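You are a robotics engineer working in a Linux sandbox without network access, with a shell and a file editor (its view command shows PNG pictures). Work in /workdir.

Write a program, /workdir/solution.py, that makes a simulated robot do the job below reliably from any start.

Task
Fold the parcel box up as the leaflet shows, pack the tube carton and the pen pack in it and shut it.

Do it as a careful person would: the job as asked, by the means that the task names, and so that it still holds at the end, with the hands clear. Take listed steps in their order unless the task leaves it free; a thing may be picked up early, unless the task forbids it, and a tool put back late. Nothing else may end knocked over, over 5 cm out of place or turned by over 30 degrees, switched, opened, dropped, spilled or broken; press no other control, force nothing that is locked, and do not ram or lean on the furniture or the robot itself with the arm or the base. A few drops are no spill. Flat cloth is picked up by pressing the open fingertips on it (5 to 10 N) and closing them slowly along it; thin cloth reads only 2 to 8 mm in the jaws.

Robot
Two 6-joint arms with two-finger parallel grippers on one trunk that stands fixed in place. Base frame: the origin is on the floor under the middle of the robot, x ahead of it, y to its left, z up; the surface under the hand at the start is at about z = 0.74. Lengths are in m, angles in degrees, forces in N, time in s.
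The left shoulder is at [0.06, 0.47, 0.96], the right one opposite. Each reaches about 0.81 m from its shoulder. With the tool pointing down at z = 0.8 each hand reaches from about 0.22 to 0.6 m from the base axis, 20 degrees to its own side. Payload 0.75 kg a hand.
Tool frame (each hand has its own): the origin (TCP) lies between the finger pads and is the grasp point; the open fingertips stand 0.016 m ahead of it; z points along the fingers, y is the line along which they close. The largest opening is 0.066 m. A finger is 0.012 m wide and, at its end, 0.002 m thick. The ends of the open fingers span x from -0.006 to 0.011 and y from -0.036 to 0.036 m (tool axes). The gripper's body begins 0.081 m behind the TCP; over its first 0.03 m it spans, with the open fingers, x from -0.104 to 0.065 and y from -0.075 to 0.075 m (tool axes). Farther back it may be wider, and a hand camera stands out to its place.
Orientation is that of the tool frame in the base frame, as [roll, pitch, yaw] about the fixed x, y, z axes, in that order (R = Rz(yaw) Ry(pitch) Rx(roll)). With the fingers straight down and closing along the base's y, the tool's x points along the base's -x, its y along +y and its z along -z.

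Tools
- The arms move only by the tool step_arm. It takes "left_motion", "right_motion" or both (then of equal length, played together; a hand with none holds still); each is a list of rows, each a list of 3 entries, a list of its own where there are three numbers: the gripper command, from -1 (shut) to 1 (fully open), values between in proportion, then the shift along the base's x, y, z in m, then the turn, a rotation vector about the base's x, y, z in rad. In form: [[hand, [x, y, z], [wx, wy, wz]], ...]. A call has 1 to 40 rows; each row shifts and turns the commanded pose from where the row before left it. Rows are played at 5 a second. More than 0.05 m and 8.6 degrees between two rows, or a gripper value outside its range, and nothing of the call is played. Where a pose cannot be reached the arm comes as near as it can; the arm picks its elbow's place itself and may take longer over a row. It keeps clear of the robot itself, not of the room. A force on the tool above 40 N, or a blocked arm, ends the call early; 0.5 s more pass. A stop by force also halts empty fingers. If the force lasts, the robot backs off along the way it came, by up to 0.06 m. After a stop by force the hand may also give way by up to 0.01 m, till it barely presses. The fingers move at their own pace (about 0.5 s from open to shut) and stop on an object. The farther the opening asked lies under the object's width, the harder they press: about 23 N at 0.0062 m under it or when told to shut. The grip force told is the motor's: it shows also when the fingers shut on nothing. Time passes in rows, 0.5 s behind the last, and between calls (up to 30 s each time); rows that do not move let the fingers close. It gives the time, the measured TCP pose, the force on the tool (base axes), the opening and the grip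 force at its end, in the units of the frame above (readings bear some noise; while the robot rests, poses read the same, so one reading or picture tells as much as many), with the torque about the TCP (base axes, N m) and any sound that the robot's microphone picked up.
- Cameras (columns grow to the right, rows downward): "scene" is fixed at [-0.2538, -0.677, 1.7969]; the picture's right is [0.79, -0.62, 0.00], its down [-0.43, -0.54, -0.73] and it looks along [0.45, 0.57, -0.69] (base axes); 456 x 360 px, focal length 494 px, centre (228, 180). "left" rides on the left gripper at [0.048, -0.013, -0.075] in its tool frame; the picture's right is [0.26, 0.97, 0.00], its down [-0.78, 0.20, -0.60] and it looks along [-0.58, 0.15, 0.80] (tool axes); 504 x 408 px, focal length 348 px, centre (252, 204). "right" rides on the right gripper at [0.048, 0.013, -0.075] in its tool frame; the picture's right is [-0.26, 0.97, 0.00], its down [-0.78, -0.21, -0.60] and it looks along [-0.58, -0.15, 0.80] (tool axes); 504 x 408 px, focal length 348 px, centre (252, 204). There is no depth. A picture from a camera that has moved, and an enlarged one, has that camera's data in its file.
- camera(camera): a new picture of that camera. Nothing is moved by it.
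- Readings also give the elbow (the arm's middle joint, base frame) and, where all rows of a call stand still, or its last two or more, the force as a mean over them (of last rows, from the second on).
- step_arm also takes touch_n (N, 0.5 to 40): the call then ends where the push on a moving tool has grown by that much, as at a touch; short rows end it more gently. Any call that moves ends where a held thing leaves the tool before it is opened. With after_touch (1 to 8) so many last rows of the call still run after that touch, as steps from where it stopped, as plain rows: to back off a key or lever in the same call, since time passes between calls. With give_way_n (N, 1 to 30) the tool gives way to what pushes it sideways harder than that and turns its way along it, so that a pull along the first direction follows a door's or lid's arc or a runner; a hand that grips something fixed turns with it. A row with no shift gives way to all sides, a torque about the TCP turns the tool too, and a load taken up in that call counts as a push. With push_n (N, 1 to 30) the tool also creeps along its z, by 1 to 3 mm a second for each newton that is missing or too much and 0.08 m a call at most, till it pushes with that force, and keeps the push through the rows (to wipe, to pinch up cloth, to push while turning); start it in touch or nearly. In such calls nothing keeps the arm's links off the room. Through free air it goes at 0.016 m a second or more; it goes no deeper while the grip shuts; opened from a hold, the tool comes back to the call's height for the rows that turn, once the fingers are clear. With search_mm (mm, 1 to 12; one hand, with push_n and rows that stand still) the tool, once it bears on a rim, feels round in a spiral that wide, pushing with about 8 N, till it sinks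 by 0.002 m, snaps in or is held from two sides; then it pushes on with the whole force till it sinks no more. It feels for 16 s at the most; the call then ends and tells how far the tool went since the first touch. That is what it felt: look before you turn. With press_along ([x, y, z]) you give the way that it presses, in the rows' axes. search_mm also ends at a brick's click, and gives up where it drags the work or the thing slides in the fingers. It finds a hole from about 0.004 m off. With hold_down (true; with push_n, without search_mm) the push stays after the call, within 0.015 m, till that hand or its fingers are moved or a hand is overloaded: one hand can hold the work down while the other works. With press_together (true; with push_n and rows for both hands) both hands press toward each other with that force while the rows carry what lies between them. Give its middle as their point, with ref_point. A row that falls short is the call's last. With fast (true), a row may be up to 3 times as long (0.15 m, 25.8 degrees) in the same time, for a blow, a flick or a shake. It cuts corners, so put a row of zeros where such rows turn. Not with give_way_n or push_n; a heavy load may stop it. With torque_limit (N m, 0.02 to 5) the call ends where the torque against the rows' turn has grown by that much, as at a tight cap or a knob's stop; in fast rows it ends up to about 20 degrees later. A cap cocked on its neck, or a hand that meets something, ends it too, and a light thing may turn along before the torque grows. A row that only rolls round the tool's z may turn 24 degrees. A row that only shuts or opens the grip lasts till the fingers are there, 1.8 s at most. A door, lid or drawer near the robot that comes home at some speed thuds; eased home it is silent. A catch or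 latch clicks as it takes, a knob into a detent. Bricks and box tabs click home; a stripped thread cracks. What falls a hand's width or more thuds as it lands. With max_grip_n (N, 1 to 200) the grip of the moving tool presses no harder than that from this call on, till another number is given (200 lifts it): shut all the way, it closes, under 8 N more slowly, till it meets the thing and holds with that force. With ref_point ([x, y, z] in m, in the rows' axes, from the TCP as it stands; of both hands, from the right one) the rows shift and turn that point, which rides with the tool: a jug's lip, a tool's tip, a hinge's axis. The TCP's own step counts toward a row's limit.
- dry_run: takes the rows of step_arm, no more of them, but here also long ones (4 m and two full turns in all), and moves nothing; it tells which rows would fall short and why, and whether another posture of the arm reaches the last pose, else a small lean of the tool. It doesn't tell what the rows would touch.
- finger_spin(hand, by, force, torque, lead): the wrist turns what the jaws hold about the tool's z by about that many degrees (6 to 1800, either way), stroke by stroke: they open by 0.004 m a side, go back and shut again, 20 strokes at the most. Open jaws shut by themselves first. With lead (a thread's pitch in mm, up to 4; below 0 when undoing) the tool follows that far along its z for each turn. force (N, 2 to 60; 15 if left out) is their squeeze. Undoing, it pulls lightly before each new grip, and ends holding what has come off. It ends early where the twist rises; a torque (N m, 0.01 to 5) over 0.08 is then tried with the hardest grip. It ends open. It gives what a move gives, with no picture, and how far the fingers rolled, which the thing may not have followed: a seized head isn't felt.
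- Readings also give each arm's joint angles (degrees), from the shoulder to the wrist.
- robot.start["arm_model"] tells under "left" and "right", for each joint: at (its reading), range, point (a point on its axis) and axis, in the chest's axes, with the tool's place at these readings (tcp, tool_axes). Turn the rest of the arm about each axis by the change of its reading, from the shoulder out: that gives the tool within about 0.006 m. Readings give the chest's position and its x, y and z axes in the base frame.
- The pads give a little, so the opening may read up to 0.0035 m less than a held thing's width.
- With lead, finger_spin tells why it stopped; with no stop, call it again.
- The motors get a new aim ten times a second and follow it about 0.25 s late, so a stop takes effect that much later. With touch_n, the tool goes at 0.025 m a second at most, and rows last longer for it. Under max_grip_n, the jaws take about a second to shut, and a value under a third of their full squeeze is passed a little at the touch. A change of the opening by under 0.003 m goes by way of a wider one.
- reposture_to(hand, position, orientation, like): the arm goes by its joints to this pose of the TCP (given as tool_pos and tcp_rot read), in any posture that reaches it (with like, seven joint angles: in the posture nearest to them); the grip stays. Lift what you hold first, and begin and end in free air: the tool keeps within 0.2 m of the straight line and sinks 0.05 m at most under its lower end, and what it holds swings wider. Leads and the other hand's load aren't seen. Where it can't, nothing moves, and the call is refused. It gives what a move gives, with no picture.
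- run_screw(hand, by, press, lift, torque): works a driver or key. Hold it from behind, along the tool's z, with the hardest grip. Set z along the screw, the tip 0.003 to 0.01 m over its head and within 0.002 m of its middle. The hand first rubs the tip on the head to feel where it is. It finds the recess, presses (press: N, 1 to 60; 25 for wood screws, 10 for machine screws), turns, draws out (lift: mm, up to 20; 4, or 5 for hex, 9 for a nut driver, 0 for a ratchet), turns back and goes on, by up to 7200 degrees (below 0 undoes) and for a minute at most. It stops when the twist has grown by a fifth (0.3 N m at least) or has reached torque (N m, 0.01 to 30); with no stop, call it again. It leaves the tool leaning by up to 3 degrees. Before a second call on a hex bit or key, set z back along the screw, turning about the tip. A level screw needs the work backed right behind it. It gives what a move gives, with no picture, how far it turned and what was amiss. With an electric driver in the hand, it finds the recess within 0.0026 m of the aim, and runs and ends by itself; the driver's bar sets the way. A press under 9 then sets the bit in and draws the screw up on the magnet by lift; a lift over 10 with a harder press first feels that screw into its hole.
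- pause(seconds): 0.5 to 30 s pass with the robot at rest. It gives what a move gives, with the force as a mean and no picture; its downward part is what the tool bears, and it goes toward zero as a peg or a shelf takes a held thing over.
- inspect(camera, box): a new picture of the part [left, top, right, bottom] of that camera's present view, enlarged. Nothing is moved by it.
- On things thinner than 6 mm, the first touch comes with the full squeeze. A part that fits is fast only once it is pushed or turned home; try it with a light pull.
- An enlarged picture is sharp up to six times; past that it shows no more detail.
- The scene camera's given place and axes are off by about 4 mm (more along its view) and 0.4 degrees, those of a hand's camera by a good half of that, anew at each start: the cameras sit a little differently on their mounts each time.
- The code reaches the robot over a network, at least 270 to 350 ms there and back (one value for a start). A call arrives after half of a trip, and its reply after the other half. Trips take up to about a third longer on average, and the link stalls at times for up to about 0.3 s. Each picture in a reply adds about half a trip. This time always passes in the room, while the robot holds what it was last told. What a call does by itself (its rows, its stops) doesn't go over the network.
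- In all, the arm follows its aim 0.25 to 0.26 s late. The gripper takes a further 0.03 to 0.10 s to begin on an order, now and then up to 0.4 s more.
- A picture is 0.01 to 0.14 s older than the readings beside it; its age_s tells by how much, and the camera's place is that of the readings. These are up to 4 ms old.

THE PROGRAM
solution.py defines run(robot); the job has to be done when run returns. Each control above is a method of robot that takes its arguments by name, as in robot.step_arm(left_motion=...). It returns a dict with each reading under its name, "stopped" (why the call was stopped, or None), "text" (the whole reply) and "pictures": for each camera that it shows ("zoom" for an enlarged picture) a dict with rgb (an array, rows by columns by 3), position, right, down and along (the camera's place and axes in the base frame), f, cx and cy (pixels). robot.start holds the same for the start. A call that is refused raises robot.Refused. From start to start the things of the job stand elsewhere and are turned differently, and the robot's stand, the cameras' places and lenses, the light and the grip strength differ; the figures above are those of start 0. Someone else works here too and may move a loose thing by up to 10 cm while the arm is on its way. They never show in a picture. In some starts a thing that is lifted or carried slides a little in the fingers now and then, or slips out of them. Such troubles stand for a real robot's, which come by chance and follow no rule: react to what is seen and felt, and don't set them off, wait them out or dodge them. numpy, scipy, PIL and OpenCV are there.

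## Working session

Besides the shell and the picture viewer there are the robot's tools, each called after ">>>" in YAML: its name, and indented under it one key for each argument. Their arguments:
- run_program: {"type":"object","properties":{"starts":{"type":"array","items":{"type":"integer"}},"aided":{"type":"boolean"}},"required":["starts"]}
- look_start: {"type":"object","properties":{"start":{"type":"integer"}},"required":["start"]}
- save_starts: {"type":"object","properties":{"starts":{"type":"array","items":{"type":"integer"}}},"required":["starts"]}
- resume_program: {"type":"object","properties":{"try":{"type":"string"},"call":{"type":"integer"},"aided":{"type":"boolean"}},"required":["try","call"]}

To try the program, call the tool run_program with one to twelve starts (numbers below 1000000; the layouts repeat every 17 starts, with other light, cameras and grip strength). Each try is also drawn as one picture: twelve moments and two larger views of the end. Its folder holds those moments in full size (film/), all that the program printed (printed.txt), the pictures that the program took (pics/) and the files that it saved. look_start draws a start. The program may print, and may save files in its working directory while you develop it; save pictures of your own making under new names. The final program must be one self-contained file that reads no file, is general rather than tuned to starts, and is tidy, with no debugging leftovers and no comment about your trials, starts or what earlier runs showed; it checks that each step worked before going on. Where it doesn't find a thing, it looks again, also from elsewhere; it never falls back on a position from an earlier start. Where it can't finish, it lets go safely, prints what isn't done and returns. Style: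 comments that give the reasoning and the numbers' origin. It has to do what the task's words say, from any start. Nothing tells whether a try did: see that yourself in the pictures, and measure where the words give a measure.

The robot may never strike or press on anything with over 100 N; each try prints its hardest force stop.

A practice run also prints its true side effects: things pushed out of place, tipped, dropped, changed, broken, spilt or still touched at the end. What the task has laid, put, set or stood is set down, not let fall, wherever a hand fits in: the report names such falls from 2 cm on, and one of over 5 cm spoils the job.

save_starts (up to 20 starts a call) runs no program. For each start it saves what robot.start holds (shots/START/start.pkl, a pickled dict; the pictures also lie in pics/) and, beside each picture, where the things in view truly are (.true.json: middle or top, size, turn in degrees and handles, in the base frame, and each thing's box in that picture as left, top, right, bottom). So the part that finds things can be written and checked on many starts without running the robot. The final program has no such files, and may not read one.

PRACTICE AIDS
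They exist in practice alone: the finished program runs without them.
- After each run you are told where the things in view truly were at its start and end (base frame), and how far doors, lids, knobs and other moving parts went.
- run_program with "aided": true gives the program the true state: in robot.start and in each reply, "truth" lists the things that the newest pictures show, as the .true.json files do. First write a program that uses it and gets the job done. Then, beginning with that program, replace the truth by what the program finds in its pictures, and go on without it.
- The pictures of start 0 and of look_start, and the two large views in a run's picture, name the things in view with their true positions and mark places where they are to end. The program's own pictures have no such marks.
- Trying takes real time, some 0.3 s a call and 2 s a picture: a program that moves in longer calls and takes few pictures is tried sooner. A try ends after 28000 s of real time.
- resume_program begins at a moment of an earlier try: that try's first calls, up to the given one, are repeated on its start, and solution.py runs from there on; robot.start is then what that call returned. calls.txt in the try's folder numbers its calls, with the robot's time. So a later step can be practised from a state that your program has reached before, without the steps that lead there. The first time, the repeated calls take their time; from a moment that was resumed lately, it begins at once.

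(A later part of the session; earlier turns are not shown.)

>>> run_program:
  starts: [0,2,3,4,5,7,8,9,10,11,12,15]
  aided: true

```text
start 0: the program ran to its end; ended at 1014 s after 391 calls; force stops 1, the hardest at 40 N; side effects: none; picture: runs/065_start0/film.png
truly, at the start (base frame, m): parcel box middle [0.346, 0.224, 0.741], turned -174.0 degrees; tube carton middle [0.379, 0.504, 0.749], turned 63.0 degrees; parcel box inside top [0.347, 0.222, 0.743], turned -174.0 degrees; pen pack middle [0.402, -0.307, 0.749], turned -64.0 degrees; parcel box inner wall middle [0.33, 0.379, 0.741], turned to 0.0 degrees (shut 90.0, open 0.0); parcel box wall top middle [0.333, 0.354, 0.741], turned to -0.0 degrees (shut 90.0, open 0.0); parcel box front wall middle [0.336, 0.328, 0.741], turned to -0.0 degrees (shut 90.0, open 0.0); parcel box right lid wing middle [0.264, 0.008, 0.741], turned to 0.0 degrees (shut 90.0, open 0.0); parcel box left front ear middle [0.449, 0.342, 0.741], turned to -0.0 degrees (shut 90.0, open 0.0); parcel box right front ear middle [0.222, 0.318, 0.741], turned to -0.0 degrees (shut 90.0, open 0.0); parcel box lid middle [0.367, 0.022, 0.741], turned to 0.0 degrees (shut 90.0, open 0.0); parcel box lid flap middle [0.377, -0.072, 0.741], turned to 0.0 degrees (shut 90.0, open 0.0); parcel box right back ear middle [0.244, 0.109, 0.741], turned to 0.0 degrees (shut 90.0, open 0.0); parcel box back wall middle [0.357, 0.12, 0.741], turned to -0.0 degrees (shut 90.0, open 0.0); parcel box left side middle [0.46, 0.236, 0.741], turned to 0.0 degrees (shut 90.0, open 0.0); parcel box right side middle [0.233, 0.212, 0.741], turned to 0.0 degrees (shut 90.0, open 0.0)
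truly, at the end (base frame, m): parcel box middle [0.359, 0.006, 0.742], turned 178.0 degrees; tube carton middle [0.379, 0.504, 0.749], turned 63.0 degrees; parcel box inside top [0.359, 0.005, 0.743], turned 178.0 degrees; pen pack middle [0.398, -0.412, 0.749], turned 180.0 degrees; parcel box lid flap middle [0.347, -0.291, 0.742], turned to 0.3 degrees (shut 90.0, open 0.0); parcel box right lid wing middle [0.246, -0.195, 0.742], turned to 0.3 degrees (shut 90.0, open 0.0); parcel box lid middle [0.351, -0.197, 0.741], turned to 0.1 degrees (shut 90.0, open 0.0); parcel box left lid wing middle [0.455, -0.204, 0.742], turned to 0.3 degrees (shut 90.0, open 0.0); yellow painting shirt middle [0.64, 0.531, 0.778], its own corners (two of the hem, then the upper outer ends) [[0.662, 0.561, 0.745], [0.652, 0.503, 0.745], [0.672, 0.436, 0.745], [0.596, 0.581, 0.745]], the middle of its top edge [0.635, 0.496, 0.804], 17% lying open; parcel box right back ear middle [0.287, -0.073, 0.767], turned to 82.0 degrees (shut 90.0, open 0.0); parcel box back wall middle [0.355, -0.098, 0.742], turned to -0.1 degrees (shut 90.0, open 0.0)
truly, parts that move: parcel box inner wall turns from 90 (shut) to 0 (open) degrees: 0 at the start, -2.9 to 64.1 on the way, 53.8 at the end; parcel box wall top turns from 90 (shut) to 0 (open) degrees: -0 at the start, -0 to 128.3 on the way, 128.3 at the end; parcel box front wall turns from 90 (shut) to 0 (open) degrees: -0 at the start, -0.1 to 88.6 on the way, 9.7 at the end; parcel box right lid wing turns from 90 (shut) to 0 (open) degrees: 0 at the start, 0 to 0.4 on the way, 0.3 at the end; parcel box left front ear turns from 90 (shut) to 0 (open) degrees: -0 at the start, -56 to 143.4 on the way, 86.2 at the end; parcel box right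 front ear turns from 90 (shut) to 0 (open) degrees: -0 at the start, -37.9 to 144.1 on the way, 100.2 at the end; parcel box lid turns from 90 (shut) to 0 (open) degrees: 0 at the start, -0.2 to 1.5 on the way, 0.1 at the end; parcel box lid flap turns from 90 (shut) to 0 (open) degrees: 0 at the start, 0 to 0.4 on the way, 0.3 at the end
FAILED in locking the front wall: the front is at 4 degrees | END FW=10 WT=128 IW=54 FS=76 FFE=86 FBE=82 NS=84 NFE=100 NBE=82 @0.359,0.006,88

start 2: the program ran to its end; ended at 1602 s after 645 calls; force stops 7, the hardest at 48 N; side effects: none; picture: runs/065_start2/film.png
truly, at the start (base frame, m): parcel box middle [0.446, 0.064, 0.741], turned 171.0 degrees; tube carton middle [0.328, 0.384, 0.749], turned -169.0 degrees; parcel box inside top [0.446, 0.063, 0.743], turned 171.0 degrees; pen pack middle [0.369, -0.331, 0.749], turned 126.0 degrees; parcel box right front ear middle [0.349, 0.187, 0.741], turned to -0.0 degrees (shut 90.0, open 0.0); parcel box right side middle [0.333, 0.081, 0.741], turned to 0.0 degrees (shut 90.0, open 0.0); parcel box right lid wing middle [0.313, -0.124, 0.741], turned to 0.0 degrees (shut 90.0, open 0.0); parcel box right back ear middle [0.318, -0.021, 0.741], turned to 0.0 degrees (shut 90.0, open 0.0); parcel box front wall middle [0.462, 0.168, 0.741], turned to -0.0 degrees (shut 90.0, open 0.0); parcel box wall top middle [0.466, 0.193, 0.741], turned to -0.0 degrees (shut 90.0, open 0.0); parcel box inner wall middle [0.469, 0.218, 0.741], turned to 0.0 degrees (shut 90.0, open 0.0); parcel box lid middle [0.416, -0.137, 0.741], turned to 0.0 degrees (shut 90.0, open 0.0); parcel box lid flap middle [0.402, -0.23, 0.741], turned to 0.0 degrees (shut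 90.0, open 0.0); parcel box back wall middle [0.431, -0.039, 0.741], turned to -0.0 degrees (shut 90.0, open 0.0); parcel box left front ear middle [0.575, 0.153, 0.741], turned to -0.0 degrees (shut 90.0, open 0.0); parcel box left side middle [0.559, 0.047, 0.741], turned to 0.0 degrees (shut 90.0, open 0.0)
truly, at the end (base frame, m): parcel box middle [0.464, -0.017, 0.742], turned -175.0 degrees
truly, parts that move: parcel box right front ear turns from 90 (shut) to 0 (open) degrees: -0 at the start, -36.4 to 143.8 on the way, 89.6 at the end; parcel box right side turns from 90 (shut) to 0 (open) degrees: 0 at the start, 0 to 145.6 on the way, 89.8 at the end; parcel box right lid wing turns from 90 (shut) to 0 (open) degrees: 0 at the start, 0 to 161.8 on the way, 91.7 at the end; parcel box right back ear turns from 90 (shut) to 0 (open) degrees: 0 at the start, -26.6 to 143.3 on the way, 89.3 at the end; parcel box front wall turns from 90 (shut) to 0 (open) degrees: -0 at the start, -0.1 to 90.5 on the way, 89.3 at the end; parcel box wall top turns from 90 (shut) to 0 (open) degrees: -0 at the start, -0 to 103.4 on the way, 95 at the end; parcel box inner wall turns from 90 (shut) to 0 (open) degrees: 0 at the start, -0.2 to 108.9 on the way, 84 at the end; parcel box lid turns from 90 (shut) to 0 (open) degrees: 0 at the start, -0.3 to 81.1 on the way, 81 at the end
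FAILED in shutting the lid: the back is at 87 degrees, the lid is at 80 degrees | END FW=89 WT=95 IW=84 BW=86 LID=81 FL=88 FS=90 FFE=90 FBE=89 FaW=98 NS=90 NFE=90 NBE=89 NW=92 @0.464,-0.017,95

start 3: the program ran to its end; ended at 233 s after 102 calls; force stops 0; side effects: none; picture: runs/065_start3/film.png
truly, at the start (base frame, m): parcel box middle [0.365, 0.232, 0.741], turned 174.0 degrees; tube carton middle [0.404, 0.493, 0.749], turned 114.0 degrees; parcel box inside top [0.365, 0.23, 0.743], turned 174.0 degrees; pen pack middle [0.37, -0.177, 0.749], turned 34.0 degrees; parcel box lid middle [0.343, 0.03, 0.741], turned to 0.0 degrees (shut 90.0, open 0.0); parcel box lid flap middle [0.333, -0.064, 0.741], turned to 0.0 degrees (shut 90.0, open 0.0); parcel box left lid wing middle [0.446, 0.015, 0.741], turned to 0.0 degrees (shut 90.0, open 0.0); parcel box right lid wing middle [0.239, 0.038, 0.741], turned to 0.0 degrees (shut 90.0, open 0.0); parcel box back wall middle [0.353, 0.128, 0.741], turned to -0.0 degrees (shut 90.0, open 0.0); parcel box inner wall middle [0.381, 0.386, 0.741], turned to 0.0 degrees (shut 90.0, open 0.0); parcel box wall top middle [0.379, 0.361, 0.741], turned to -0.0 degrees (shut 90.0, open 0.0); parcel box left back ear middle [0.467, 0.116, 0.741], turned to 0.0 degrees (shut 90.0, open 0.0); parcel box front wall middle [0.376, 0.335, 0.741], turned to -0.0 degrees (shut 90.0, open 0.0); parcel box right back ear middle [0.24, 0.141, 0.741], turned to 0.0 degrees (shut 90.0, open 0.0); parcel box right front ear middle [0.263, 0.35, 0.741], turned to -0.0 degrees (shut 90.0, open 0.0); parcel box left front ear middle [0.49, 0.326, 0.741], turned to -0.0 degrees (shut 90.0, open 0.0)
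truly, at the end (base frame, m): parcel box middle [0.365, 0.232, 0.741], turned 174.0 degrees; tube carton middle [0.404, 0.493, 0.749], turned 114.0 degrees; parcel box inside top [0.365, 0.23, 0.743], turned 174.0 degrees; pen pack middle [0.37, -0.177, 0.749], turned 34.0 degrees; parcel box right front ear middle [0.263, 0.35, 0.741], turned to -0.0 degrees (shut 90.0, open 0.0); parcel box inner wall middle [0.381, 0.386, 0.741], turned to 0.0 degrees (shut 90.0, open 0.0); parcel box wall top middle [0.379, 0.361, 0.741], turned to -0.0 degrees (shut 90.0, open 0.0); parcel box front wall middle [0.376, 0.335, 0.741], turned to -0.0 degrees (shut 90.0, open 0.0); parcel box right side middle [0.251, 0.244, 0.741], turned to 0.0 degrees (shut 90.0, open 0.0); parcel box left front ear middle [0.49, 0.326, 0.741], turned to -0.0 degrees (shut 90.0, open 0.0); parcel box right back ear middle [0.24, 0.141, 0.741], turned to 0.0 degrees (shut 90.0, open 0.0); parcel box left side middle [0.478, 0.219, 0.741], turned to 0.0 degrees (shut 90.0, open 0.0)
truly, parts that move: parcel box lid turns from 90 (shut) to 0 (open) degrees: 0 at the start, 0 to 0 on the way, 0 at the end; parcel box lid flap turns from 90 (shut) to 0 (open) degrees: 0 at the start, 0 to 0 on the way, 0 at the end; parcel box left lid wing turns from 90 (shut) to 0 (open) degrees: 0 at the start, 0 to 0 on the way, 0 at the end; parcel box right lid wing turns from 90 (shut) to 0 (open) degrees: 0 at the start, 0 to 0 on the way, 0 at the end; parcel box back wall turns from 90 (shut) to 0 (open) degrees: -0 at the start, -0 to -0 on the way, -0 at the end; parcel box inner wall turns from 90 (shut) to 0 (open) degrees: 0 at the start, 0 to 0 on the way, 0 at the end; parcel box wall top turns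 from 90 (shut) to 0 (open) degrees: -0 at the start, -0 to -0 on the way, -0 at the end; parcel box left back ear turns from 90 (shut) to 0 (open) degrees: 0 at the start, 0 to 0 on the way, 0 at the end
FAILED in finding the things: the arms could not be calibrated on the blank | N.values())},s.box.copy()); t.place[2]=(t.place[2]+np.pi)%(2*np.pi)-np.pi; return t
                                               ^^^^^^^^^^
AttributeError: 'NoneType' object has no attribute 'copy'

start 4: the program ran to its end; ended at 1351 s after 515 calls; force stops 0; side effects: none; picture: runs/065_start4/film.png
truly, at the start (base frame, m): parcel box middle [0.37, 0.096, 0.741], turned 147.0 degrees; tube carton middle [0.336, 0.452, 0.749], turned -32.0 degrees; parcel box inside top [0.369, 0.094, 0.743], turned 147.0 degrees; pen pack middle [0.405, -0.34, 0.749], turned -98.0 degrees; parcel box right front ear middle [0.332, 0.247, 0.741], turned to -0.0 degrees (shut 90.0, open 0.0); parcel box lid middle [0.259, -0.075, 0.741], turned to 0.0 degrees (shut 90.0, open 0.0); parcel box front wall middle [0.426, 0.183, 0.741], turned to -0.0 degrees (shut 90.0, open 0.0); parcel box wall top middle [0.44, 0.205, 0.741], turned to -0.0 degrees (shut 90.0, open 0.0); parcel box back wall middle [0.313, 0.008, 0.741], turned to -0.0 degrees (shut 90.0, open 0.0); parcel box inner wall middle [0.454, 0.226, 0.741], turned to 0.0 degrees (shut 90.0, open 0.0); parcel box right side middle [0.274, 0.158, 0.741], turned to 0.0 degrees (shut 90.0, open 0.0); parcel box left lid wing middle [0.345, -0.134, 0.741], turned to 0.0 degrees (shut 90.0, open 0.0); parcel box lid flap middle [0.208, -0.154, 0.741], turned to 0.0 degrees (shut 90.0, open 0.0); parcel box left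 back ear middle [0.409, -0.053, 0.741], turned to 0.0 degrees (shut 90.0, open 0.0); parcel box right back ear middle [0.218, 0.07, 0.741], turned to 0.0 degrees (shut 90.0, open 0.0); parcel box left front ear middle [0.523, 0.124, 0.741], turned to -0.0 degrees (shut 90.0, open 0.0)
truly, at the end (base frame, m): parcel box middle [0.387, 0.044, 0.741], turned -180.0 degrees; tube carton middle [0.336, 0.452, 0.749], turned -32.0 degrees; parcel box inside top [0.387, 0.042, 0.743], turned -180.0 degrees; pen pack middle [0.4, -0.409, 0.749], turned -179.0 degrees; parcel box lid flap middle [0.389, -0.172, 0.895], turned to 66.5 degrees (shut 90.0, open 0.0); parcel box right lid wing middle [0.301, -0.117, 0.837], turned to 86.5 degrees (shut 90.0, open 0.0); parcel box lid middle [0.389, -0.127, 0.823], turned to 13.1 degrees (shut 90.0, open 0.0); parcel box left lid wing middle [0.473, -0.116, 0.836], turned to 99.2 degrees (shut 90.0, open 0.0)
truly, parts that move: parcel box right front ear turns from 90 (shut) to 0 (open) degrees: -0 at the start, -36.5 to 143.1 on the way, 89.6 at the end; parcel box lid turns from 90 (shut) to 0 (open) degrees: 0 at the start, -0.3 to 31.4 on the way, 13.1 at the end; parcel box front wall turns from 90 (shut) to 0 (open) degrees: -0 at the start, -0.1 to 90.5 on the way, 89.3 at the end; parcel box wall top turns from 90 (shut) to 0 (open) degrees: -0 at the start, -0 to 104.8 on the way, 87.3 at the end; parcel box back wall turns from 90 (shut) to 0 (open) degrees: -0 at the start, -0.7 to 84.6 on the way, 33.9 at the end; parcel box inner wall turns from 90 (shut) to 0 (open) degrees: 0 at the start, -0.5 to 109.6 on the way, 91.7 at the end; parcel box right side turns from 90 (shut) to 0 (open) degrees: 0 at the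 start, 0 to 145.4 on the way, 89.4 at the end; parcel box left lid wing turns from 90 (shut) to 0 (open) degrees: 0 at the start, 0 to 172 on the way, 99.2 at the end
FAILED in packing: the pen pack does not lie in the box | END FW=89 WT=87 IW=92 BW=34 LID=13 FL=66 FS=89 FFE=90 FBE=84 FaW=99 NS=89 NFE=90 NBE=84 NW=86 @0.387,0.044,90

start 5: the program ran to its end; ended at 1693 s after 687 calls; force stops 0; side effects: none; picture: runs/065_start5/film.png
truly, at the start (base frame, m): parcel box middle [0.44, 0.086, 0.741], turned 158.0 degrees; tube carton middle [0.494, 0.344, 0.749], turned -1.0 degrees; parcel box inside top [0.439, 0.084, 0.743], turned 158.0 degrees; pen pack middle [0.48, -0.405, 0.749], turned -101.0 degrees; parcel box lid middle [0.362, -0.102, 0.741], turned to 0.0 degrees (shut 90.0, open 0.0); parcel box lid flap middle [0.326, -0.19, 0.741], turned to 0.0 degrees (shut 90.0, open 0.0); parcel box right lid wing middle [0.265, -0.065, 0.741], turned to 0.0 degrees (shut 90.0, open 0.0); parcel box left lid wing middle [0.458, -0.145, 0.741], turned to 0.0 degrees (shut 90.0, open 0.0); parcel box back wall middle [0.4, -0.011, 0.741], turned to -0.0 degrees (shut 90.0, open 0.0); parcel box right back ear middle [0.295, 0.033, 0.741], turned to 0.0 degrees (shut 90.0, open 0.0); parcel box left back ear middle [0.506, -0.054, 0.741], turned to 0.0 degrees (shut 90.0, open 0.0); parcel box right side middle [0.334, 0.129, 0.741], turned to 0.0 degrees (shut 90.0, open 0.0); parcel box right front ear middle [0.375, 0.228, 0.741], turned to -0.0 degrees (shut 90.0, open 0.0); parcel box front wall middle [0.48, 0.182, 0.741], turned to -0.0 degrees (shut 90.0, open 0.0); parcel box left side middle [0.545, 0.042, 0.741],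 turned to 0.0 degrees (shut 90.0, open 0.0); parcel box wall top middle [0.49, 0.206, 0.741], turned to -0.0 degrees (shut 90.0, open 0.0)
truly, at the end (base frame, m): parcel box wall top middle [0.398, 0.134, 0.787], turned to 85.0 degrees (shut 90.0, open 0.0)
truly, parts that move: parcel box lid turns from 90 (shut) to 0 (open) degrees: 0 at the start, -0.4 to 92.6 on the way, 92.6 at the end; parcel box lid flap turns from 90 (shut) to 0 (open) degrees: 0 at the start, 0 to 132.3 on the way, 86.9 at the end; parcel box right lid wing turns from 90 (shut) to 0 (open) degrees: 0 at the start, 0 to 165.3 on the way, 96.4 at the end; parcel box left lid wing turns from 90 (shut) to 0 (open) degrees: 0 at the start, 0 to 171.5 on the way, 99 at the end; parcel box back wall turns from 90 (shut) to 0 (open) degrees: -0 at the start, -0.7 to 90.6 on the way, 87.2 at the end; parcel box right back ear turns from 90 (shut) to 0 (open) degrees: 0 at the start, -33.9 to 143.7 on the way, 89.3 at the end; parcel box left back ear turns from 90 (shut) to 0 (open) degrees: 0 at the start, -11.3 to 141.4 on the way, 89.3 at the end; parcel box right side turns from 90 (shut) to 0 (open) degrees: 0 at the start, 0 to 148 on the way, 89.4 at the end
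ALL DONE | END FW=89 WT=85 IW=94 BW=87 LID=93 FL=87 FS=89 FFE=90 FBE=89 FaW=99 NS=89 NFE=90 NBE=89 NW=96 @0.400,0.055,91

start 7: the program ran to its end; ended at 1450 s after 589 calls; force stops 0; side effects: none; picture: runs/065_start7/film.png
truly, at the start (base frame, m): parcel box middle [0.325, 0.046, 0.741], turned -158.0 degrees; tube carton middle [0.34, 0.37, 0.749], turned -16.0 degrees; parcel box inside top [0.325, 0.045, 0.743], turned -158.0 degrees; pen pack middle [0.425, -0.402, 0.749], turned 73.0 degrees; parcel box left front ear middle [0.391, 0.188, 0.741], turned to -0.0 degrees (shut 90.0, open 0.0); parcel box left side middle [0.431, 0.089, 0.741], turned to 0.0 degrees (shut 90.0, open 0.0); parcel box front wall middle [0.286, 0.143, 0.741], turned to -0.0 degrees (shut 90.0, open 0.0); parcel box back wall middle [0.363, -0.05, 0.741], turned to -0.0 degrees (shut 90.0, open 0.0); parcel box lid middle [0.4, -0.142, 0.741], turned to 0.0 degrees (shut 90.0, open 0.0); parcel box right lid wing middle [0.304, -0.184, 0.741], turned to 0.0 degrees (shut 90.0, open 0.0); parcel box wall top middle [0.277, 0.167, 0.741], turned to -0.0 degrees (shut 90.0, open 0.0); parcel box right back ear middle [0.257, -0.092, 0.741], turned to 0.0 degrees (shut 90.0, open 0.0); parcel box inner wall middle [0.267, 0.191, 0.741], turned to 0.0 degrees (shut 90.0, open 0.0); parcel box lid flap middle [0.435, -0.23, 0.741], turned to 0.0 degrees (shut 90.0, open 0.0); parcel box right side middle [0.219, 0.004, 0.741], turned to 0.0 degrees (shut 90.0, open 0.0); parcel box left lid wing middle [0.498, -0.107, 0.741], turned to 0.0 degrees (shut 90.0, open 0.0)
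truly, at the end (base frame, m): parcel box middle [0.385, 0.044, 0.741], turned -179.0 degrees; parcel box inside top [0.385, 0.043, 0.743], turned -179.0 degrees; pen pack middle [0.391, -0.396, 0.749], turned 4.0 degrees; parcel box lid flap middle [0.391, -0.171, 0.897], turned to 64.5 degrees (shut 90.0, open 0.0); parcel box right lid wing middle [0.302, -0.118, 0.838], turned to 87.6 degrees (shut 90.0, open 0.0); parcel box lid middle [0.39, -0.126, 0.824], turned to 12.3 degrees (shut 90.0, open 0.0); parcel box left lid wing middle [0.474, -0.113, 0.837], turned to 97.9 degrees (shut 90.0, open 0.0)
truly, parts that move: parcel box left front ear turns from 90 (shut) to 0 (open) degrees: -0 at the start, -50.7 to 142.1 on the way, 89.6 at the end; parcel box left side turns from 90 (shut) to 0 (open) degrees: 0 at the start, 0 to 140.3 on the way, 88.9 at the end; parcel box front wall turns from 90 (shut) to 0 (open) degrees: -0 at the start, -0.2 to 90.5 on the way, 89.3 at the end; parcel box back wall turns from 90 (shut) to 0 (open) degrees: -0 at the start, -0.5 to 87.2 on the way, 35 at the end; parcel box lid turns from 90 (shut) to 0 (open) degrees: 0 at the start, -0.3 to 29.1 on the way, 12.3 at the end; parcel box right lid wing turns from 90 (shut) to 0 (open) degrees: 0 at the start, 0 to 158.4 on the way, 87.6 at the end; parcel box wall top turns from 90 (shut) to 0 (open) degrees: -0 at the start, -0 to 104.8 on the way, 86.7 at the end; parcel box right back ear turns from 90 (shut) to 0 (open) degrees: 0 at the start, -24.4 to 143.8 on the way, 84.7 at the end
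FAILED in packing: the pen pack does not lie in the box | END FW=89 WT=87 IW=92 BW=35 LID=12 FL=64 FS=89 FFE=90 FBE=84 FaW=98 NS=90 NFE=90 NBE=85 NW=88 @0.385,0.044,91

start 8: the program ran to its end; ended at 1348 s after 527 calls; force stops 0; side effects: none; picture: runs/065_start8/film.png
truly, at the start (base frame, m): parcel box middle [0.444, 0.202, 0.741], turned 162.0 degrees; tube carton middle [0.501, 0.484, 0.749], turned 7.0 degrees; parcel box inside top [0.443, 0.2, 0.743], turned 162.0 degrees; pen pack middle [0.39, -0.206, 0.749], turned 81.0 degrees; parcel box right lid wing middle [0.28, 0.039, 0.741], turned to 0.0 degrees (shut 90.0, open 0.0); parcel box lid middle [0.38, 0.009, 0.741], turned to 0.0 degrees (shut 90.0, open 0.0); parcel box lid flap middle [0.35, -0.081, 0.741], turned to 0.0 degrees (shut 90.0, open 0.0); parcel box right back ear middle [0.303, 0.14, 0.741], turned to 0.0 degrees (shut 90.0, open 0.0); parcel box right front ear middle [0.369, 0.339, 0.741], turned to -0.0 degrees (shut 90.0, open 0.0); parcel box right side middle [0.335, 0.238, 0.741], turned to 0.0 degrees (shut 90.0, open 0.0); parcel box back wall middle [0.411, 0.103, 0.741], turned to -0.0 degrees (shut 90.0, open 0.0); parcel box front wall middle [0.477, 0.301, 0.741], turned to -0.0 degrees (shut 90.0, open 0.0); parcel box left lid wing middle [0.478, -0.027, 0.741], turned to 0.0 degrees (shut 90.0, open 0.0); parcel box wall top middle [0.485, 0.326, 0.741], turned to -0.0 degrees (shut 90.0, open 0.0); parcel box inner wall middle [0.493, 0.35, 0.741], turned to 0.0 degrees (shut 90.0, open 0.0); parcel box left back ear middle [0.519, 0.068, 0.741], turned to 0.0 degrees (shut 90.0, open 0.0)
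truly, at the end (base frame, m): parcel box middle [0.391, 0.052, 0.741], turned -179.0 degrees
truly, parts that move: parcel box right lid wing turns from 90 (shut) to 0 (open) degrees: 0 at the start, 0 to 163.2 on the way, 89.1 at the end; parcel box lid turns from 90 (shut) to 0 (open) degrees: 0 at the start, -1.1 to 92.3 on the way, 92.2 at the end; parcel box lid flap turns from 90 (shut) to 0 (open) degrees: 0 at the start, 0 to 139.6 on the way, 87.2 at the end; parcel box right back ear turns from 90 (shut) to 0 (open) degrees: 0 at the start, -33.7 to 143.4 on the way, 89.3 at the end; parcel box right front ear turns from 90 (shut) to 0 (open) degrees: -0 at the start, -37.4 to 143.3 on the way, 89.6 at the end; parcel box right side turns from 90 (shut) to 0 (open) degrees: 0 at the start, 0 to 148 on the way, 89.4 at the end; parcel box back wall turns from 90 (shut) to 0 (open) degrees: -0 at the start, -0.2 to 90.6 on the way, 87.1 at the end; parcel box front wall turns from 90 (shut) to 0 (open) degrees: -0 at the start, -0.2 to 90.5 on the way, 89.4 at the end
ALL DONE | END FW=89 WT=85 IW=94 BW=87 LID=92 FL=87 FS=89 FFE=90 FBE=89 FaW=97 NS=89 NFE=90 NBE=89 NW=89 @0.391,0.052,91

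start 9: the program ran to its end; ended at 962 s after 372 calls; force stops 0; side effects: none; picture: runs/065_start9/film.png
truly, at the start (base frame, m): parcel box middle [0.454, 0.127, 0.741], turned 170.0 degrees; tube carton middle [0.544, 0.4, 0.749], turned -158.0 degrees; parcel box inside top [0.454, 0.125, 0.743], turned 170.0 degrees; pen pack middle [0.544, -0.263, 0.749], turned -7.0 degrees; parcel box inner wall middle [0.48, 0.28, 0.741], turned to 0.0 degrees (shut 90.0, open 0.0); parcel box right front ear middle [0.359, 0.251, 0.741], turned to -0.0 degrees (shut 90.0, open 0.0); parcel box wall top middle [0.476, 0.255, 0.741], turned to -0.0 degrees (shut 90.0, open 0.0); parcel box front wall middle [0.471, 0.23, 0.741], turned to -0.0 degrees (shut 90.0, open 0.0); parcel box right lid wing middle [0.316, -0.059, 0.741], turned to 0.0 degrees (shut 90.0, open 0.0); parcel box right side middle [0.341, 0.146, 0.741], turned to 0.0 degrees (shut 90.0, open 0.0); parcel box right back ear middle [0.324, 0.044, 0.741], turned to 0.0 degrees (shut 90.0, open 0.0); parcel box left front ear middle [0.584, 0.213, 0.741], turned to -0.0 degrees (shut 90.0, open 0.0); parcel box lid middle [0.42, -0.074, 0.741], turned to -0.0 degrees (shut 90.0, open 0.0); parcel box back wall middle [0.436, 0.024, 0.741], turned to -0.0 degrees (shut 90.0, open 0.0); parcel box lid flap middle [0.404, -0.167, 0.741], turned to 0.0 degrees (shut 90.0, open 0.0); parcel box left side middle [0.566, 0.108, 0.741], turned to 0.0 degrees (shut 90.0, open 0.0)
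truly, at the end (base frame, m): parcel box middle [0.381, 0.007, 0.742], turned 178.0 degrees; tube carton middle [0.395, 0.416, 0.749], turned -180.0 degrees; parcel box inside top [0.381, 0.005, 0.743], turned 178.0 degrees; pen pack middle [0.39, -0.413, 0.749], turned 0.0 degrees; parcel box lid flap middle [0.369, -0.291, 0.742], turned to 0.4 degrees (shut 90.0, open 0.0); parcel box right lid wing middle [0.269, -0.195, 0.742], turned to 0.1 degrees (shut 90.0, open 0.0); parcel box lid middle [0.373, -0.197, 0.741], turned to 0.0 degrees (shut 90.0, open 0.0); parcel box left lid wing middle [0.477, -0.204, 0.742], turned to 0.5 degrees (shut 90.0, open 0.0); parcel box right back ear middle [0.309, -0.073, 0.767], turned to 81.3 degrees (shut 90.0, open 0.0)
truly, parts that move: parcel box inner wall turns from 90 (shut) to 0 (open) degrees: 0 at the start, -0.5 to 106.7 on the way, 40.6 at the end; parcel box right front ear turns from 90 (shut) to 0 (open) degrees: -0 at the start, -31.1 to 142.8 on the way, 82.1 at the end; parcel box wall top turns from 90 (shut) to 0 (open) degrees: -0 at the start, -0 to 103.7 on the way, 32.1 at the end; parcel box front wall turns from 90 (shut) to 0 (open) degrees: -0 at the start, -0.1 to 90.6 on the way, 47.9 at the end; parcel box right lid wing turns from 90 (shut) to 0 (open) degrees: 0 at the start, 0 to 0.2 on the way, 0.1 at the end; parcel box right side turns from 90 (shut) to 0 (open) degrees: 0 at the start, 0 to 145 on the way, 83.2 at the end; parcel box right back ear turns from 90 (shut) to 0 (open) degrees: 0 at the start, -24.7 to 142.7 on the way, 81.3 at the end; parcel box left front ear turns from 90 (shut) to 0 (open) degrees: -0 at the start, -46.8 to 144.3 on the way, 83.1 at the end
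FAILED in locking the front wall: the front is at 49 degrees | END FW=48 WT=32 IW=41 FS=82 FFE=83 FBE=81 NS=83 NFE=82 NBE=81 @0.381,0.007,88

start 10: the program ran to its end; ended at 1292 s after 499 calls; force stops 0; side effects: none; picture: runs/065_start10/film.png
truly, at the start (base frame, m): parcel box middle [0.289, 0.129, 0.741], turned 178.0 degrees; parcel box inside top [0.289, 0.128, 0.743], turned 178.0 degrees; pen pack middle [0.376, -0.247, 0.749], turned 85.0 degrees; parcel box back wall middle [0.285, 0.025, 0.741], turned to -0.0 degrees (shut 90.0, open 0.0); parcel box lid middle [0.281, -0.074, 0.741], turned to 0.0 degrees (shut 90.0, open 0.0); parcel box left lid wing middle [0.385, -0.081, 0.741], turned to 0.0 degrees (shut 90.0, open 0.0); parcel box left back ear middle [0.399, 0.021, 0.741], turned to 0.0 degrees (shut 90.0, open 0.0); parcel box lid flap middle [0.278, -0.168, 0.741], turned to 0.0 degrees (shut 90.0, open 0.0); parcel box left front ear middle [0.407, 0.232, 0.741], turned to -0.0 degrees (shut 90.0, open 0.0); yellow painting shirt middle [0.64, 0.481, 0.778], its own corners (two of the hem, then the upper outer ends) [[0.662, 0.511, 0.745], [0.652, 0.453, 0.745], [0.672, 0.386, 0.745], [0.596, 0.531, 0.745]], the middle of its top edge [0.635, 0.446, 0.804], 17% lying open; parcel box left side middle [0.403, 0.125, 0.741], turned to 0.0 degrees (shut 90.0, open 0.0); parcel box inner wall middle [0.295, 0.285, 0.741], turned to 0.0 degrees (shut 90.0, open 0.0); washing basket middle [0.645, 0.47, 0.77], turned -90.0 degrees; parcel box wall top middle [0.294, 0.259, 0.741], turned to -0.0 degrees (shut 90.0, open 0.0); parcel box front wall middle [0.293, 0.234, 0.741], turned to -0.0 degrees (shut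 90.0, open 0.0); parcel box leaflet middle [0.669, 0.126, 0.873], turned -90.0 degrees
truly, at the end (base frame, m): parcel box middle [0.397, 0.053, 0.741], turned -180.0 degrees
truly, parts that move: parcel box back wall turns from 90 (shut) to 0 (open) degrees: -0 at the start, -0.4 to 90.6 on the way, 86.9 at the end; parcel box lid turns from 90 (shut) to 0 (open) degrees: 0 at the start, -1.2 to 89 on the way, 89 at the end; parcel box left lid wing turns from 90 (shut) to 0 (open) degrees: 0 at the start, 0 to 170 on the way, 97.4 at the end; parcel box left back ear turns from 90 (shut) to 0 (open) degrees: 0 at the start, -10.6 to 143.9 on the way, 89.3 at the end; parcel box lid flap turns from 90 (shut) to 0 (open) degrees: 0 at the start, 0 to 130.8 on the way, 89.3 at the end; parcel box left front ear turns from 90 (shut) to 0 (open) degrees: -0 at the start, -55.8 to 143.7 on the way, 89.6 at the end; parcel box left side turns from 90 (shut) to 0 (open) degrees: 0 at the start, 0 to 139.5 on the way, 88.9 at the end; parcel box inner wall turns from 90 (shut) to 0 (open) degrees: 0 at the start, -0.5 to 109.7 on the way, 94.1 at the end
ALL DONE | END FW=89 WT=85 IW=94 BW=87 LID=89 FL=89 FS=89 FFE=90 FBE=89 FaW=97 NS=89 NFE=90 NBE=89 NW=92 @0.397,0.053,90

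start 11: the program ran to its end; ended at 916 s after 355 calls; force stops 0; side effects: none; picture: runs/065_start11/film.png
truly, at the start (base frame, m): parcel box middle [0.365, 0.142, 0.741], turned 148.0 degrees; tube carton middle [0.389, 0.402, 0.749], turned -131.0 degrees; parcel box inside top [0.364, 0.141, 0.743], turned 148.0 degrees; pen pack middle [0.394, -0.266, 0.749], turned -24.0 degrees; parcel box lid middle [0.258, -0.031, 0.741], turned to -0.0 degrees (shut 90.0, open 0.0); parcel box left lid wing middle [0.345, -0.088, 0.741], turned to 0.0 degrees (shut 90.0, open 0.0); parcel box back wall middle [0.31, 0.053, 0.741], turned to -0.0 degrees (shut 90.0, open 0.0); parcel box lid flap middle [0.208, -0.111, 0.741], turned to 0.0 degrees (shut 90.0, open 0.0); parcel box left back ear middle [0.407, -0.006, 0.741], turned to 0.0 degrees (shut 90.0, open 0.0); parcel box right lid wing middle [0.168, 0.022, 0.741], turned to 0.0 degrees (shut 90.0, open 0.0); parcel box right back ear middle [0.214, 0.114, 0.741], turned to 0.0 degrees (shut 90.0, open 0.0); parcel box left side middle [0.462, 0.082, 0.741], turned to 0.0 degrees (shut 90.0, open 0.0); parcel box inner wall middle [0.447, 0.274, 0.741], turned to 0.0 degrees (shut 90.0, open 0.0); parcel box right front ear middle [0.325, 0.293, 0.741], turned to -0.0 degrees (shut 90.0, open 0.0); parcel box wall top middle [0.434, 0.253, 0.741], turned to -0.0 degrees (shut 90.0, open 0.0); parcel box front wall middle [0.42, 0.231, 0.741], turned to -0.0 degrees (shut 90.0, open 0.0)
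truly, at the end (base frame, m): parcel box middle [0.359, 0.028, 0.742], turned 180.0 degrees; tube carton middle [0.386, 0.419, 0.749], turned -179.0 degrees; parcel box inside top [0.359, 0.027, 0.743], turned 180.0 degrees; pen pack middle [0.392, -0.406, 0.749], turned 1.0 degrees; parcel box lid flap middle [0.358, -0.27, 0.742], turned to 0.3 degrees (shut 90.0, open 0.0); parcel box right lid wing middle [0.254, -0.178, 0.742], turned to 0.3 degrees (shut 90.0, open 0.0); parcel box lid middle [0.358, -0.175, 0.741], turned to 0.0 degrees (shut 90.0, open 0.0); parcel box left lid wing middle [0.462, -0.178, 0.742], turned to 0.4 degrees (shut 90.0, open 0.0); parcel box wall top middle [0.359, 0.153, 0.754], turned to 88.1 degrees (shut 90.0, open 0.0)
truly, parts that move: parcel box lid turns from 90 (shut) to 0 (open) degrees: -0 at the start, -0.2 to 1.1 on the way, 0 at the end; parcel box left lid wing turns from 90 (shut) to 0 (open) degrees: 0 at the start, 0 to 0.5 on the way, 0.4 at the end; parcel box back wall turns from 90 (shut) to 0 (open) degrees: -0 at the start, -1 to 1.3 on the way, -0 at the end; parcel box lid flap turns from 90 (shut) to 0 (open) degrees: 0 at the start, 0 to 0.3 on the way, 0.3 at the end; parcel box left back ear turns from 90 (shut) to 0 (open) degrees: 0 at the start, -10.8 to 145 on the way, 82.7 at the end; parcel box right lid wing turns from 90 (shut) to 0 (open) degrees: 0 at the start, 0 to 0.3 on the way, 0.3 at the end; parcel box right back ear turns from 90 (shut) to 0 (open) degrees: 0 at the start, -23.7 to 143.1 on the way, 81.5 at the end; parcel box left side turns from 90 (shut) to 0 (open) degrees: 0 at the start, 0 to 138 on the way, 71.3 at the end
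FAILED in locking the front wall: the front is at 13 degrees | END FW=12 WT=88 IW=88 FS=71 FFE=86 FBE=83 NS=72 NFE=86 NBE=82 @0.359,0.028,90

start 12: the program ran to its end; ended at 878 s after 337 calls; force stops 1, the hardest at 42 N; side effects: none; picture: runs/065_start12/film.png
truly, at the start (base frame, m): parcel box middle [0.403, 0.109, 0.741], turned 148.0 degrees; tube carton middle [0.506, 0.403, 0.749], turned -112.0 degrees; parcel box inside top [0.402, 0.108, 0.743], turned 148.0 degrees; pen pack middle [0.338, -0.331, 0.749], turned -57.0 degrees; parcel box lid middle [0.297, -0.064, 0.741], turned to 0.0 degrees (shut 90.0, open 0.0); parcel box left lid wing middle [0.384, -0.121, 0.741], turned to 0.0 degrees (shut 90.0, open 0.0); parcel box back wall middle [0.348, 0.021, 0.741], turned to -0.0 degrees (shut 90.0, open 0.0); parcel box left back ear middle [0.446, -0.039, 0.741], turned to 0.0 degrees (shut 90.0, open 0.0); parcel box lid flap middle [0.247, -0.144, 0.741], turned to 0.0 degrees (shut 90.0, open 0.0); parcel box inner wall middle [0.485, 0.242, 0.741], turned to 0.0 degrees (shut 90.0, open 0.0); parcel box wall top middle [0.471, 0.22, 0.741], turned to -0.0 degrees (shut 90.0, open 0.0); parcel box right lid wing middle [0.206, -0.012, 0.741], turned to 0.0 degrees (shut 90.0, open 0.0); parcel box front wall middle [0.458, 0.198, 0.741], turned to -0.0 degrees (shut 90.0, open 0.0); parcel box right back ear middle [0.252, 0.081, 0.741], turned to 0.0 degrees (shut 90.0, open 0.0); parcel box left side middle [0.5, 0.049, 0.741], turned to 0.0 degrees (shut 90.0, open 0.0); parcel box right side middle [0.306, 0.169, 0.741], turned to 0.0 degrees (shut 90.0, open 0.0)
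truly, at the end (base frame, m): parcel box middle [0.366, 0.011, 0.741], turned 178.0 degrees; tube carton middle [0.393, 0.422, 0.749], turned -180.0 degrees; parcel box inside top [0.366, 0.01, 0.743], turned 178.0 degrees; pen pack middle [0.392, -0.405, 0.749], turned 0.0 degrees; parcel box lid flap middle [0.357, -0.286, 0.742], turned to 0.3 degrees (shut 90.0, open 0.0); parcel box right lid wing middle [0.255, -0.192, 0.742], turned to 0.2 degrees (shut 90.0, open 0.0); parcel box lid middle [0.36, -0.192, 0.742], turned to -0.0 degrees (shut 90.0, open 0.0); parcel box left lid wing middle [0.464, -0.198, 0.742], turned to 0.3 degrees (shut 90.0, open 0.0); parcel box right back ear middle [0.296, -0.069, 0.765], turned to 82.0 degrees (shut 90.0, open 0.0); parcel box back wall middle [0.363, -0.093, 0.742], turned to 0.0 degrees (shut 90.0, open 0.0)
truly, parts that move: parcel box lid turns from 90 (shut) to 0 (open) degrees: 0 at the start, -0.2 to 1.2 on the way, -0 at the end; parcel box left lid wing turns from 90 (shut) to 0 (open) degrees: 0 at the start, 0 to 0.4 on the way, 0.3 at the end; parcel box back wall turns from 90 (shut) to 0 (open) degrees: -0 at the start, -0.2 to 1.4 on the way, 0 at the end; parcel box left back ear turns from 90 (shut) to 0 (open) degrees: 0 at the start, -10 to 142.1 on the way, 81.3 at the end; parcel box lid flap turns from 90 (shut) to 0 (open) degrees: 0 at the start, 0 to 0.3 on the way, 0.3 at the end; parcel box inner wall turns from 90 (shut) to 0 (open) degrees: 0 at the start, -0.2 to 65.3 on the way, 36.9 at the end; parcel box wall top turns from 90 (shut) to 0 (open) degrees: -0 at the start, -0 to 101.8 on the way, 57.1 at the end; parcel box right lid wing turns from 90 (shut) to 0 (open) degrees: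 0 at the start, 0 to 0.3 on the way, 0.2 at the end
FAILED in locking the front wall: the box is not in sight | END FW=52 WT=57 IW=37 FS=82 FFE=84 FBE=81 NS=88 NFE=85 NBE=82 @0.366,0.011,88

start 15: the program ran to its end; ended at 1473 s after 590 calls; force stops 1, the hardest at 40 N; side effects: none; picture: runs/065_start15/film.png
truly, at the start (base frame, m): parcel box middle [0.41, -0.077, 0.741], turned 30.0 degrees; tube carton middle [0.329, 0.355, 0.749], turned -30.0 degrees; parcel box inside top [0.409, -0.075, 0.743], turned 30.0 degrees; pen pack middle [0.338, -0.344, 0.749], turned -99.0 degrees; parcel box left side middle [0.311, -0.134, 0.741], turned to 0.0 degrees (shut 90.0, open 0.0); parcel box left front ear middle [0.365, -0.226, 0.741], turned to -0.0 degrees (shut 90.0, open 0.0); parcel box left back ear middle [0.259, -0.045, 0.741], turned to 0.0 degrees (shut 90.0, open 0.0); parcel box front wall middle [0.462, -0.167, 0.741], turned to -0.0 degrees (shut 90.0, open 0.0); parcel box lid middle [0.307, 0.099, 0.741], turned to 0.0 degrees (shut 90.0, open 0.0); parcel box left lid wing middle [0.215, 0.049, 0.741], turned to 0.0 degrees (shut 90.0, open 0.0); parcel box back wall middle [0.357, 0.013, 0.741], turned to -0.0 degrees (shut 90.0, open 0.0); parcel box wall top middle [0.475, -0.189, 0.741], turned to -0.0 degrees (shut 90.0, open 0.0); parcel box inner wall middle [0.488, -0.211, 0.741], turned to 0.0 degrees (shut 90.0, open 0.0); parcel box lid flap middle [0.259, 0.18, 0.741], turned to 0.0 degrees (shut 90.0, open 0.0); parcel box right lid wing middle [0.395, 0.154, 0.741], turned to 0.0 degrees (shut 90.0, open 0.0); parcel box right back ear middle [0.455, 0.07, 0.741], turned to 0.0 degrees (shut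 90.0, open 0.0)
truly, at the end (base frame, m): parcel box middle [0.385, -0.045, 0.741], turned 0.0 degrees; tube carton middle [0.397, 0.422, 0.749], turned 0.0 degrees; parcel box inside top [0.385, -0.043, 0.743], turned 0.0 degrees; pen pack middle [0.389, -0.409, 0.749], turned -180.0 degrees; parcel box lid flap middle [0.387, 0.174, 0.894], turned to 68.1 degrees (shut 90.0, open 0.0); parcel box left front ear middle [0.321, -0.123, 0.764], turned to 89.6 degrees (shut 90.0, open 0.0); parcel box wall top middle [0.384, -0.123, 0.787], turned to 85.5 degrees (shut 90.0, open 0.0); parcel box left lid wing middle [0.299, 0.118, 0.837], turned to 89.1 degrees (shut 90.0, open 0.0); parcel box front wall middle [0.384, -0.126, 0.764], turned to 89.4 degrees (shut 90.0, open 0.0); parcel box inner wall middle [0.384, -0.119, 0.765], turned to 93.6 degrees (shut 90.0, open 0.0); parcel box lid middle [0.386, 0.127, 0.823], turned to 6.6 degrees (shut 90.0, open 0.0); parcel box right front ear middle [0.448, -0.123, 0.765], turned to 89.6 degrees (shut 90.0, open 0.0)
truly, parts that move: parcel box left side turns from 90 (shut) to 0 (open) degrees: 0 at the start, 0 to 149.4 on the way, 89.2 at the end; parcel box left front ear turns from 90 (shut) to 0 (open) degrees: -0 at the start, -42.2 to 144.1 on the way, 89.6 at the end; parcel box left back ear turns from 90 (shut) to 0 (open) degrees: 0 at the start, -40.1 to 143.9 on the way, 84.6 at the end; parcel box front wall turns from 90 (shut) to 0 (open) degrees: -0 at the start, -0.1 to 90.6 on the way, 89.4 at the end; parcel box lid turns from 90 (shut) to 0 (open) degrees: 0 at the start, -0.3 to 21.9 on the way, 6.6 at the end; parcel box left lid wing turns from 90 (shut) to 0 (open) degrees: 0 at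 the start, 0 to 162.5 on the way, 89.1 at the end; parcel box back wall turns from 90 (shut) to 0 (open) degrees: -0 at the start, -0.4 to 90.6 on the way, 38 at the end; parcel box wall top turns from 90 (shut) to 0 (open) degrees: -0 at the start, -0 to 104.9 on the way, 85.5 at the end
FAILED in packing: the tube carton does not lie in the box | END FW=89 WT=86 IW=94 BW=38 LID=7 FL=68 FS=89 FFE=90 FBE=84 FaW=97 NS=89 NFE=90 NBE=85 NW=89 @0.385,-0.045,-90
```

```bash
cd /workdir; head -c 1500 runs/065_start3/notes.txt; for k in 4 7 15; do echo "--- $k"; grep -A12 "back up" runs/065_start$k/notes.txt | cut -c1-250 | sed -n '2,9p'; done
```

```text
calibration 9 [0.6 0.6 0.3 0.8 0.6 1.1 1.1 1.5 1.3] [array([-0. ,  0.1, -0.1, -1.6,  1.2,  0.3]), array([-0., -0.,  0.,  0., -0.,  0.])]
calibration 9 [0.7 0.6 0.5 0.7 0.8 0.8 1.3 1.4 1.1] [array([-0. ,  0.1, -0.1, -1.6,  1.2,  0.3]), array([-0., -0.,  0.,  0.,  0., -0.])]
calibration 9 [0.6 0.6 0.6 0.7 0.8 1.2 1.2 1.5 1. ] [array([ 0. ,  0.1, -0.1, -1.6,  1.2,  0.3]), array([-0.,  0., -0., -0., -0., -0.])]
Traceback (most recent call last):
  File "solution.py", line 1865, in run
    J.stage=name; step()
                  ~~~~^^
  File "solution.py", line 1720, in prepare
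    self.box, views = self.eyes.start_up()
                      ~~~~~~~~~~~~~~~~~~^^
  File "solution.py", line 936, in start_up
    raise Trouble("the arms could not be calibrated on the blank")
<run_path>.Trouble: the arms could not be calibrated on the blank

Traceback (most recent call last):
  File "solution.py", line 1870, in run
    J.park(); rig.pause(10); rig.picture('scene'); print('END',state(J.true()))
                                                                     ~~~~~~^^
  File "solution.py", line 1847, in true
    t=truth_box({'truth':list(KNOWN.values())},s.box.copy()); t.place[2]=(t.place[2]+np.pi)%(2*np.pi)-np.pi; return t
                                               ^^^^^^^^^^
AttributeError: 'NoneType' object has no attribute 'copy'

--- 4
== 399 t=1068 folding the back wall, the wings and the flap: FW=89 WT=87 IW=92 BW=34 LID=13 FL=66 FS=89 FFE=90 FBE=84 FaW=99 NS=89 NFE=90 NBE=84 NW=86 @0.387,0.044,90 moved [-3.2  0.4  0.2] err [ 1.4 -1.6  0.4] sh 0.94 {'BW': 35}
403 glance pen pack 0.86 [-0.8  0.2] true [0.393, -0.41, 0.749] 180.0 err [-1.2 -1.2]
406 glance pen pack 0.74 [ 0.8 -0.8] true [0.393, -0.41, 0.749] 180.0 err [-0.4 -2. ]
411 picked pen pack FW=nan WT=nan IW=nan BW=34 LID=13 FL=66 FS=nan FFE=nan FBE=84 FaW=99 NS=nan NFE=nan NBE=84 NW=86 @0.387,0.044,-270 r [   4.1 -457.4    3. ] F[1.3 0.1 3.9] w38.3
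416 carried pen pack True FW=89 WT=87 IW=92 BW=34 LID=13 FL=nan FS=89 FFE=90 FBE=84 FaW=99 NS=89 NFE=nan NBE=84 NW=86 @0.387,0.044,-270 r [  3.2 -41.2  59.1] F[0.2 2.1 0. ] w38.3
== 426 t=1132 packing: FW=89 WT=87 IW=92 BW=34 LID=13 FL=66 FS=89 FFE=90 FBE=84 FaW=99 NS=89 NFE=90 NBE=84 NW=86 @0.387,0.044,90 moved [ 0.1  0.1 -0.1] err [ 1.5 -1.5  0.3] sh 0.95 {}
430 glance pen pack 0.87 [ 2.2 -3. ] true [0.395, -0.409, 0.749] -180.0 err [-0.5 -1. ]
434 glance pen pack 0.73 [0. 0.] true [0.395, -0.409, 0.749] -180.0 err [-0.5 -1. ]
--- 7
== 462 t=1154 folding the back wall, the wings and the flap: FW=89 WT=87 IW=92 BW=35 LID=12 FL=64 FS=89 FFE=90 FBE=81 FaW=98 NS=90 NFE=90 NBE=85 NW=88 @0.385,0.044,91 moved [ 3.9 -1.5  0.4] err [ 7.5 -3.3 -0.2] sh 0.93 {'BW': 37}
467 glance pen pack 0.87 [0. 0.] true [0.387, -0.405, 0.749] 1.0 err [ 1.9 -3.5]
470 glance pen pack 0.73 [-0.8 -0.8] true [0.387, -0.405, 0.749] 1.0 err [ 1.1 -4.3]
475 picked pen pack FW=nan WT=nan IW=nan BW=35 LID=12 FL=64 FS=nan FFE=nan FBE=84 FaW=98 NS=nan NFE=nan NBE=85 NW=88 @0.385,0.044,-269 r [  -5.8 -453.5    4.3] F[-0.2  0.   3.9] w38.4
SOUND 476 0.0, 1.0, 0.0], [0.0, 0.0, 1.0]] heard: thud stopped in row 12 (right hand): the
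STOPPED 476 stopped in row 12 (right hand): the held thing left the tool; the commanded pose is now th
479 carried pen pack False FW=89 WT=87 IW=92 BW=35 LID=12 FL=nan FS=89 FFE=90 FBE=84 FaW=98 NS=90 NFE=90 NBE=85 NW=nan @0.385,0.044,-269 r [  7.  -45.9  61.3] F[-4.3 -5.   0.2] w0.0
== 484 t=1201 packing: FW=89 WT=87 IW=92 BW=35 LID=12 FL=64 FS=89 FFE=90 FBE=84 FaW=98 NS=90 NFE=90 NBE=85 NW=88 @0.385,0.044,91 moved [ 0.2 -0.3  0. ] err [ 7.7 -3.6 -0.2] sh 0.89 {}
--- 15
== 462 t=1181 folding the back wall, the wings and the flap: FW=89 WT=86 IW=94 BW=38 LID=7 FL=68 FS=89 FFE=90 FBE=84 FaW=97 NS=89 NFE=90 NBE=85 NW=89 @0.385,-0.045,-90 moved [-0.8 -4.5 -0.4] err [ 4.4  1.  -0.6] sh 0.91 {'BW': 38, 'FL': 85}
466 glance tube carton 0.79 [0. 0.] true [0.387, 0.419, 0.749] 0.0 err [6.8 0.2]
471 glance tube carton 0.85 [0. 0.] true [0.387, 0.419, 0.749] 0.0 err [6.8 0.2]
476 picked tube carton FW=89 WT=86 IW=nan BW=38 LID=7 FL=68 FS=nan FFE=nan FBE=84 FaW=97 NS=nan NFE=90 NBE=85 NW=89 @0.385,-0.045,-90 l [   4.9 -465.3    4. ] F[-1.3 -0.6  6.2] w53.1
482 carried tube carton True FW=89 WT=86 IW=94 BW=38 LID=7 FL=nan FS=89 FFE=90 FBE=84 FaW=97 NS=89 NFE=90 NBE=85 NW=nan @0.385,-0.045,-90 l [  4.7 -34.1  50.8] F[-0.5  0.9  0.6] w53.1
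== 492 t=1247 packing: FW=89 WT=86 IW=94 BW=38 LID=7 FL=68 FS=89 FFE=90 FBE=84 FaW=97 NS=89 NFE=90 NBE=85 NW=89 @0.385,-0.045,-90 moved [ 0.1 -0.1 -0. ] err [ 4.4  0.9 -0.6] sh 0.89 {'FL': 85}
496 glance tube carton 0.82 [6.8 0. ] true [0.388, 0.42, 0.749] 0.0 err [ 7.7 -0.1]
501 glance tube carton 0.85 [0.  0.8] true [0.388, 0.42, 0.749] 0.0 err [7.7 0.7]
```

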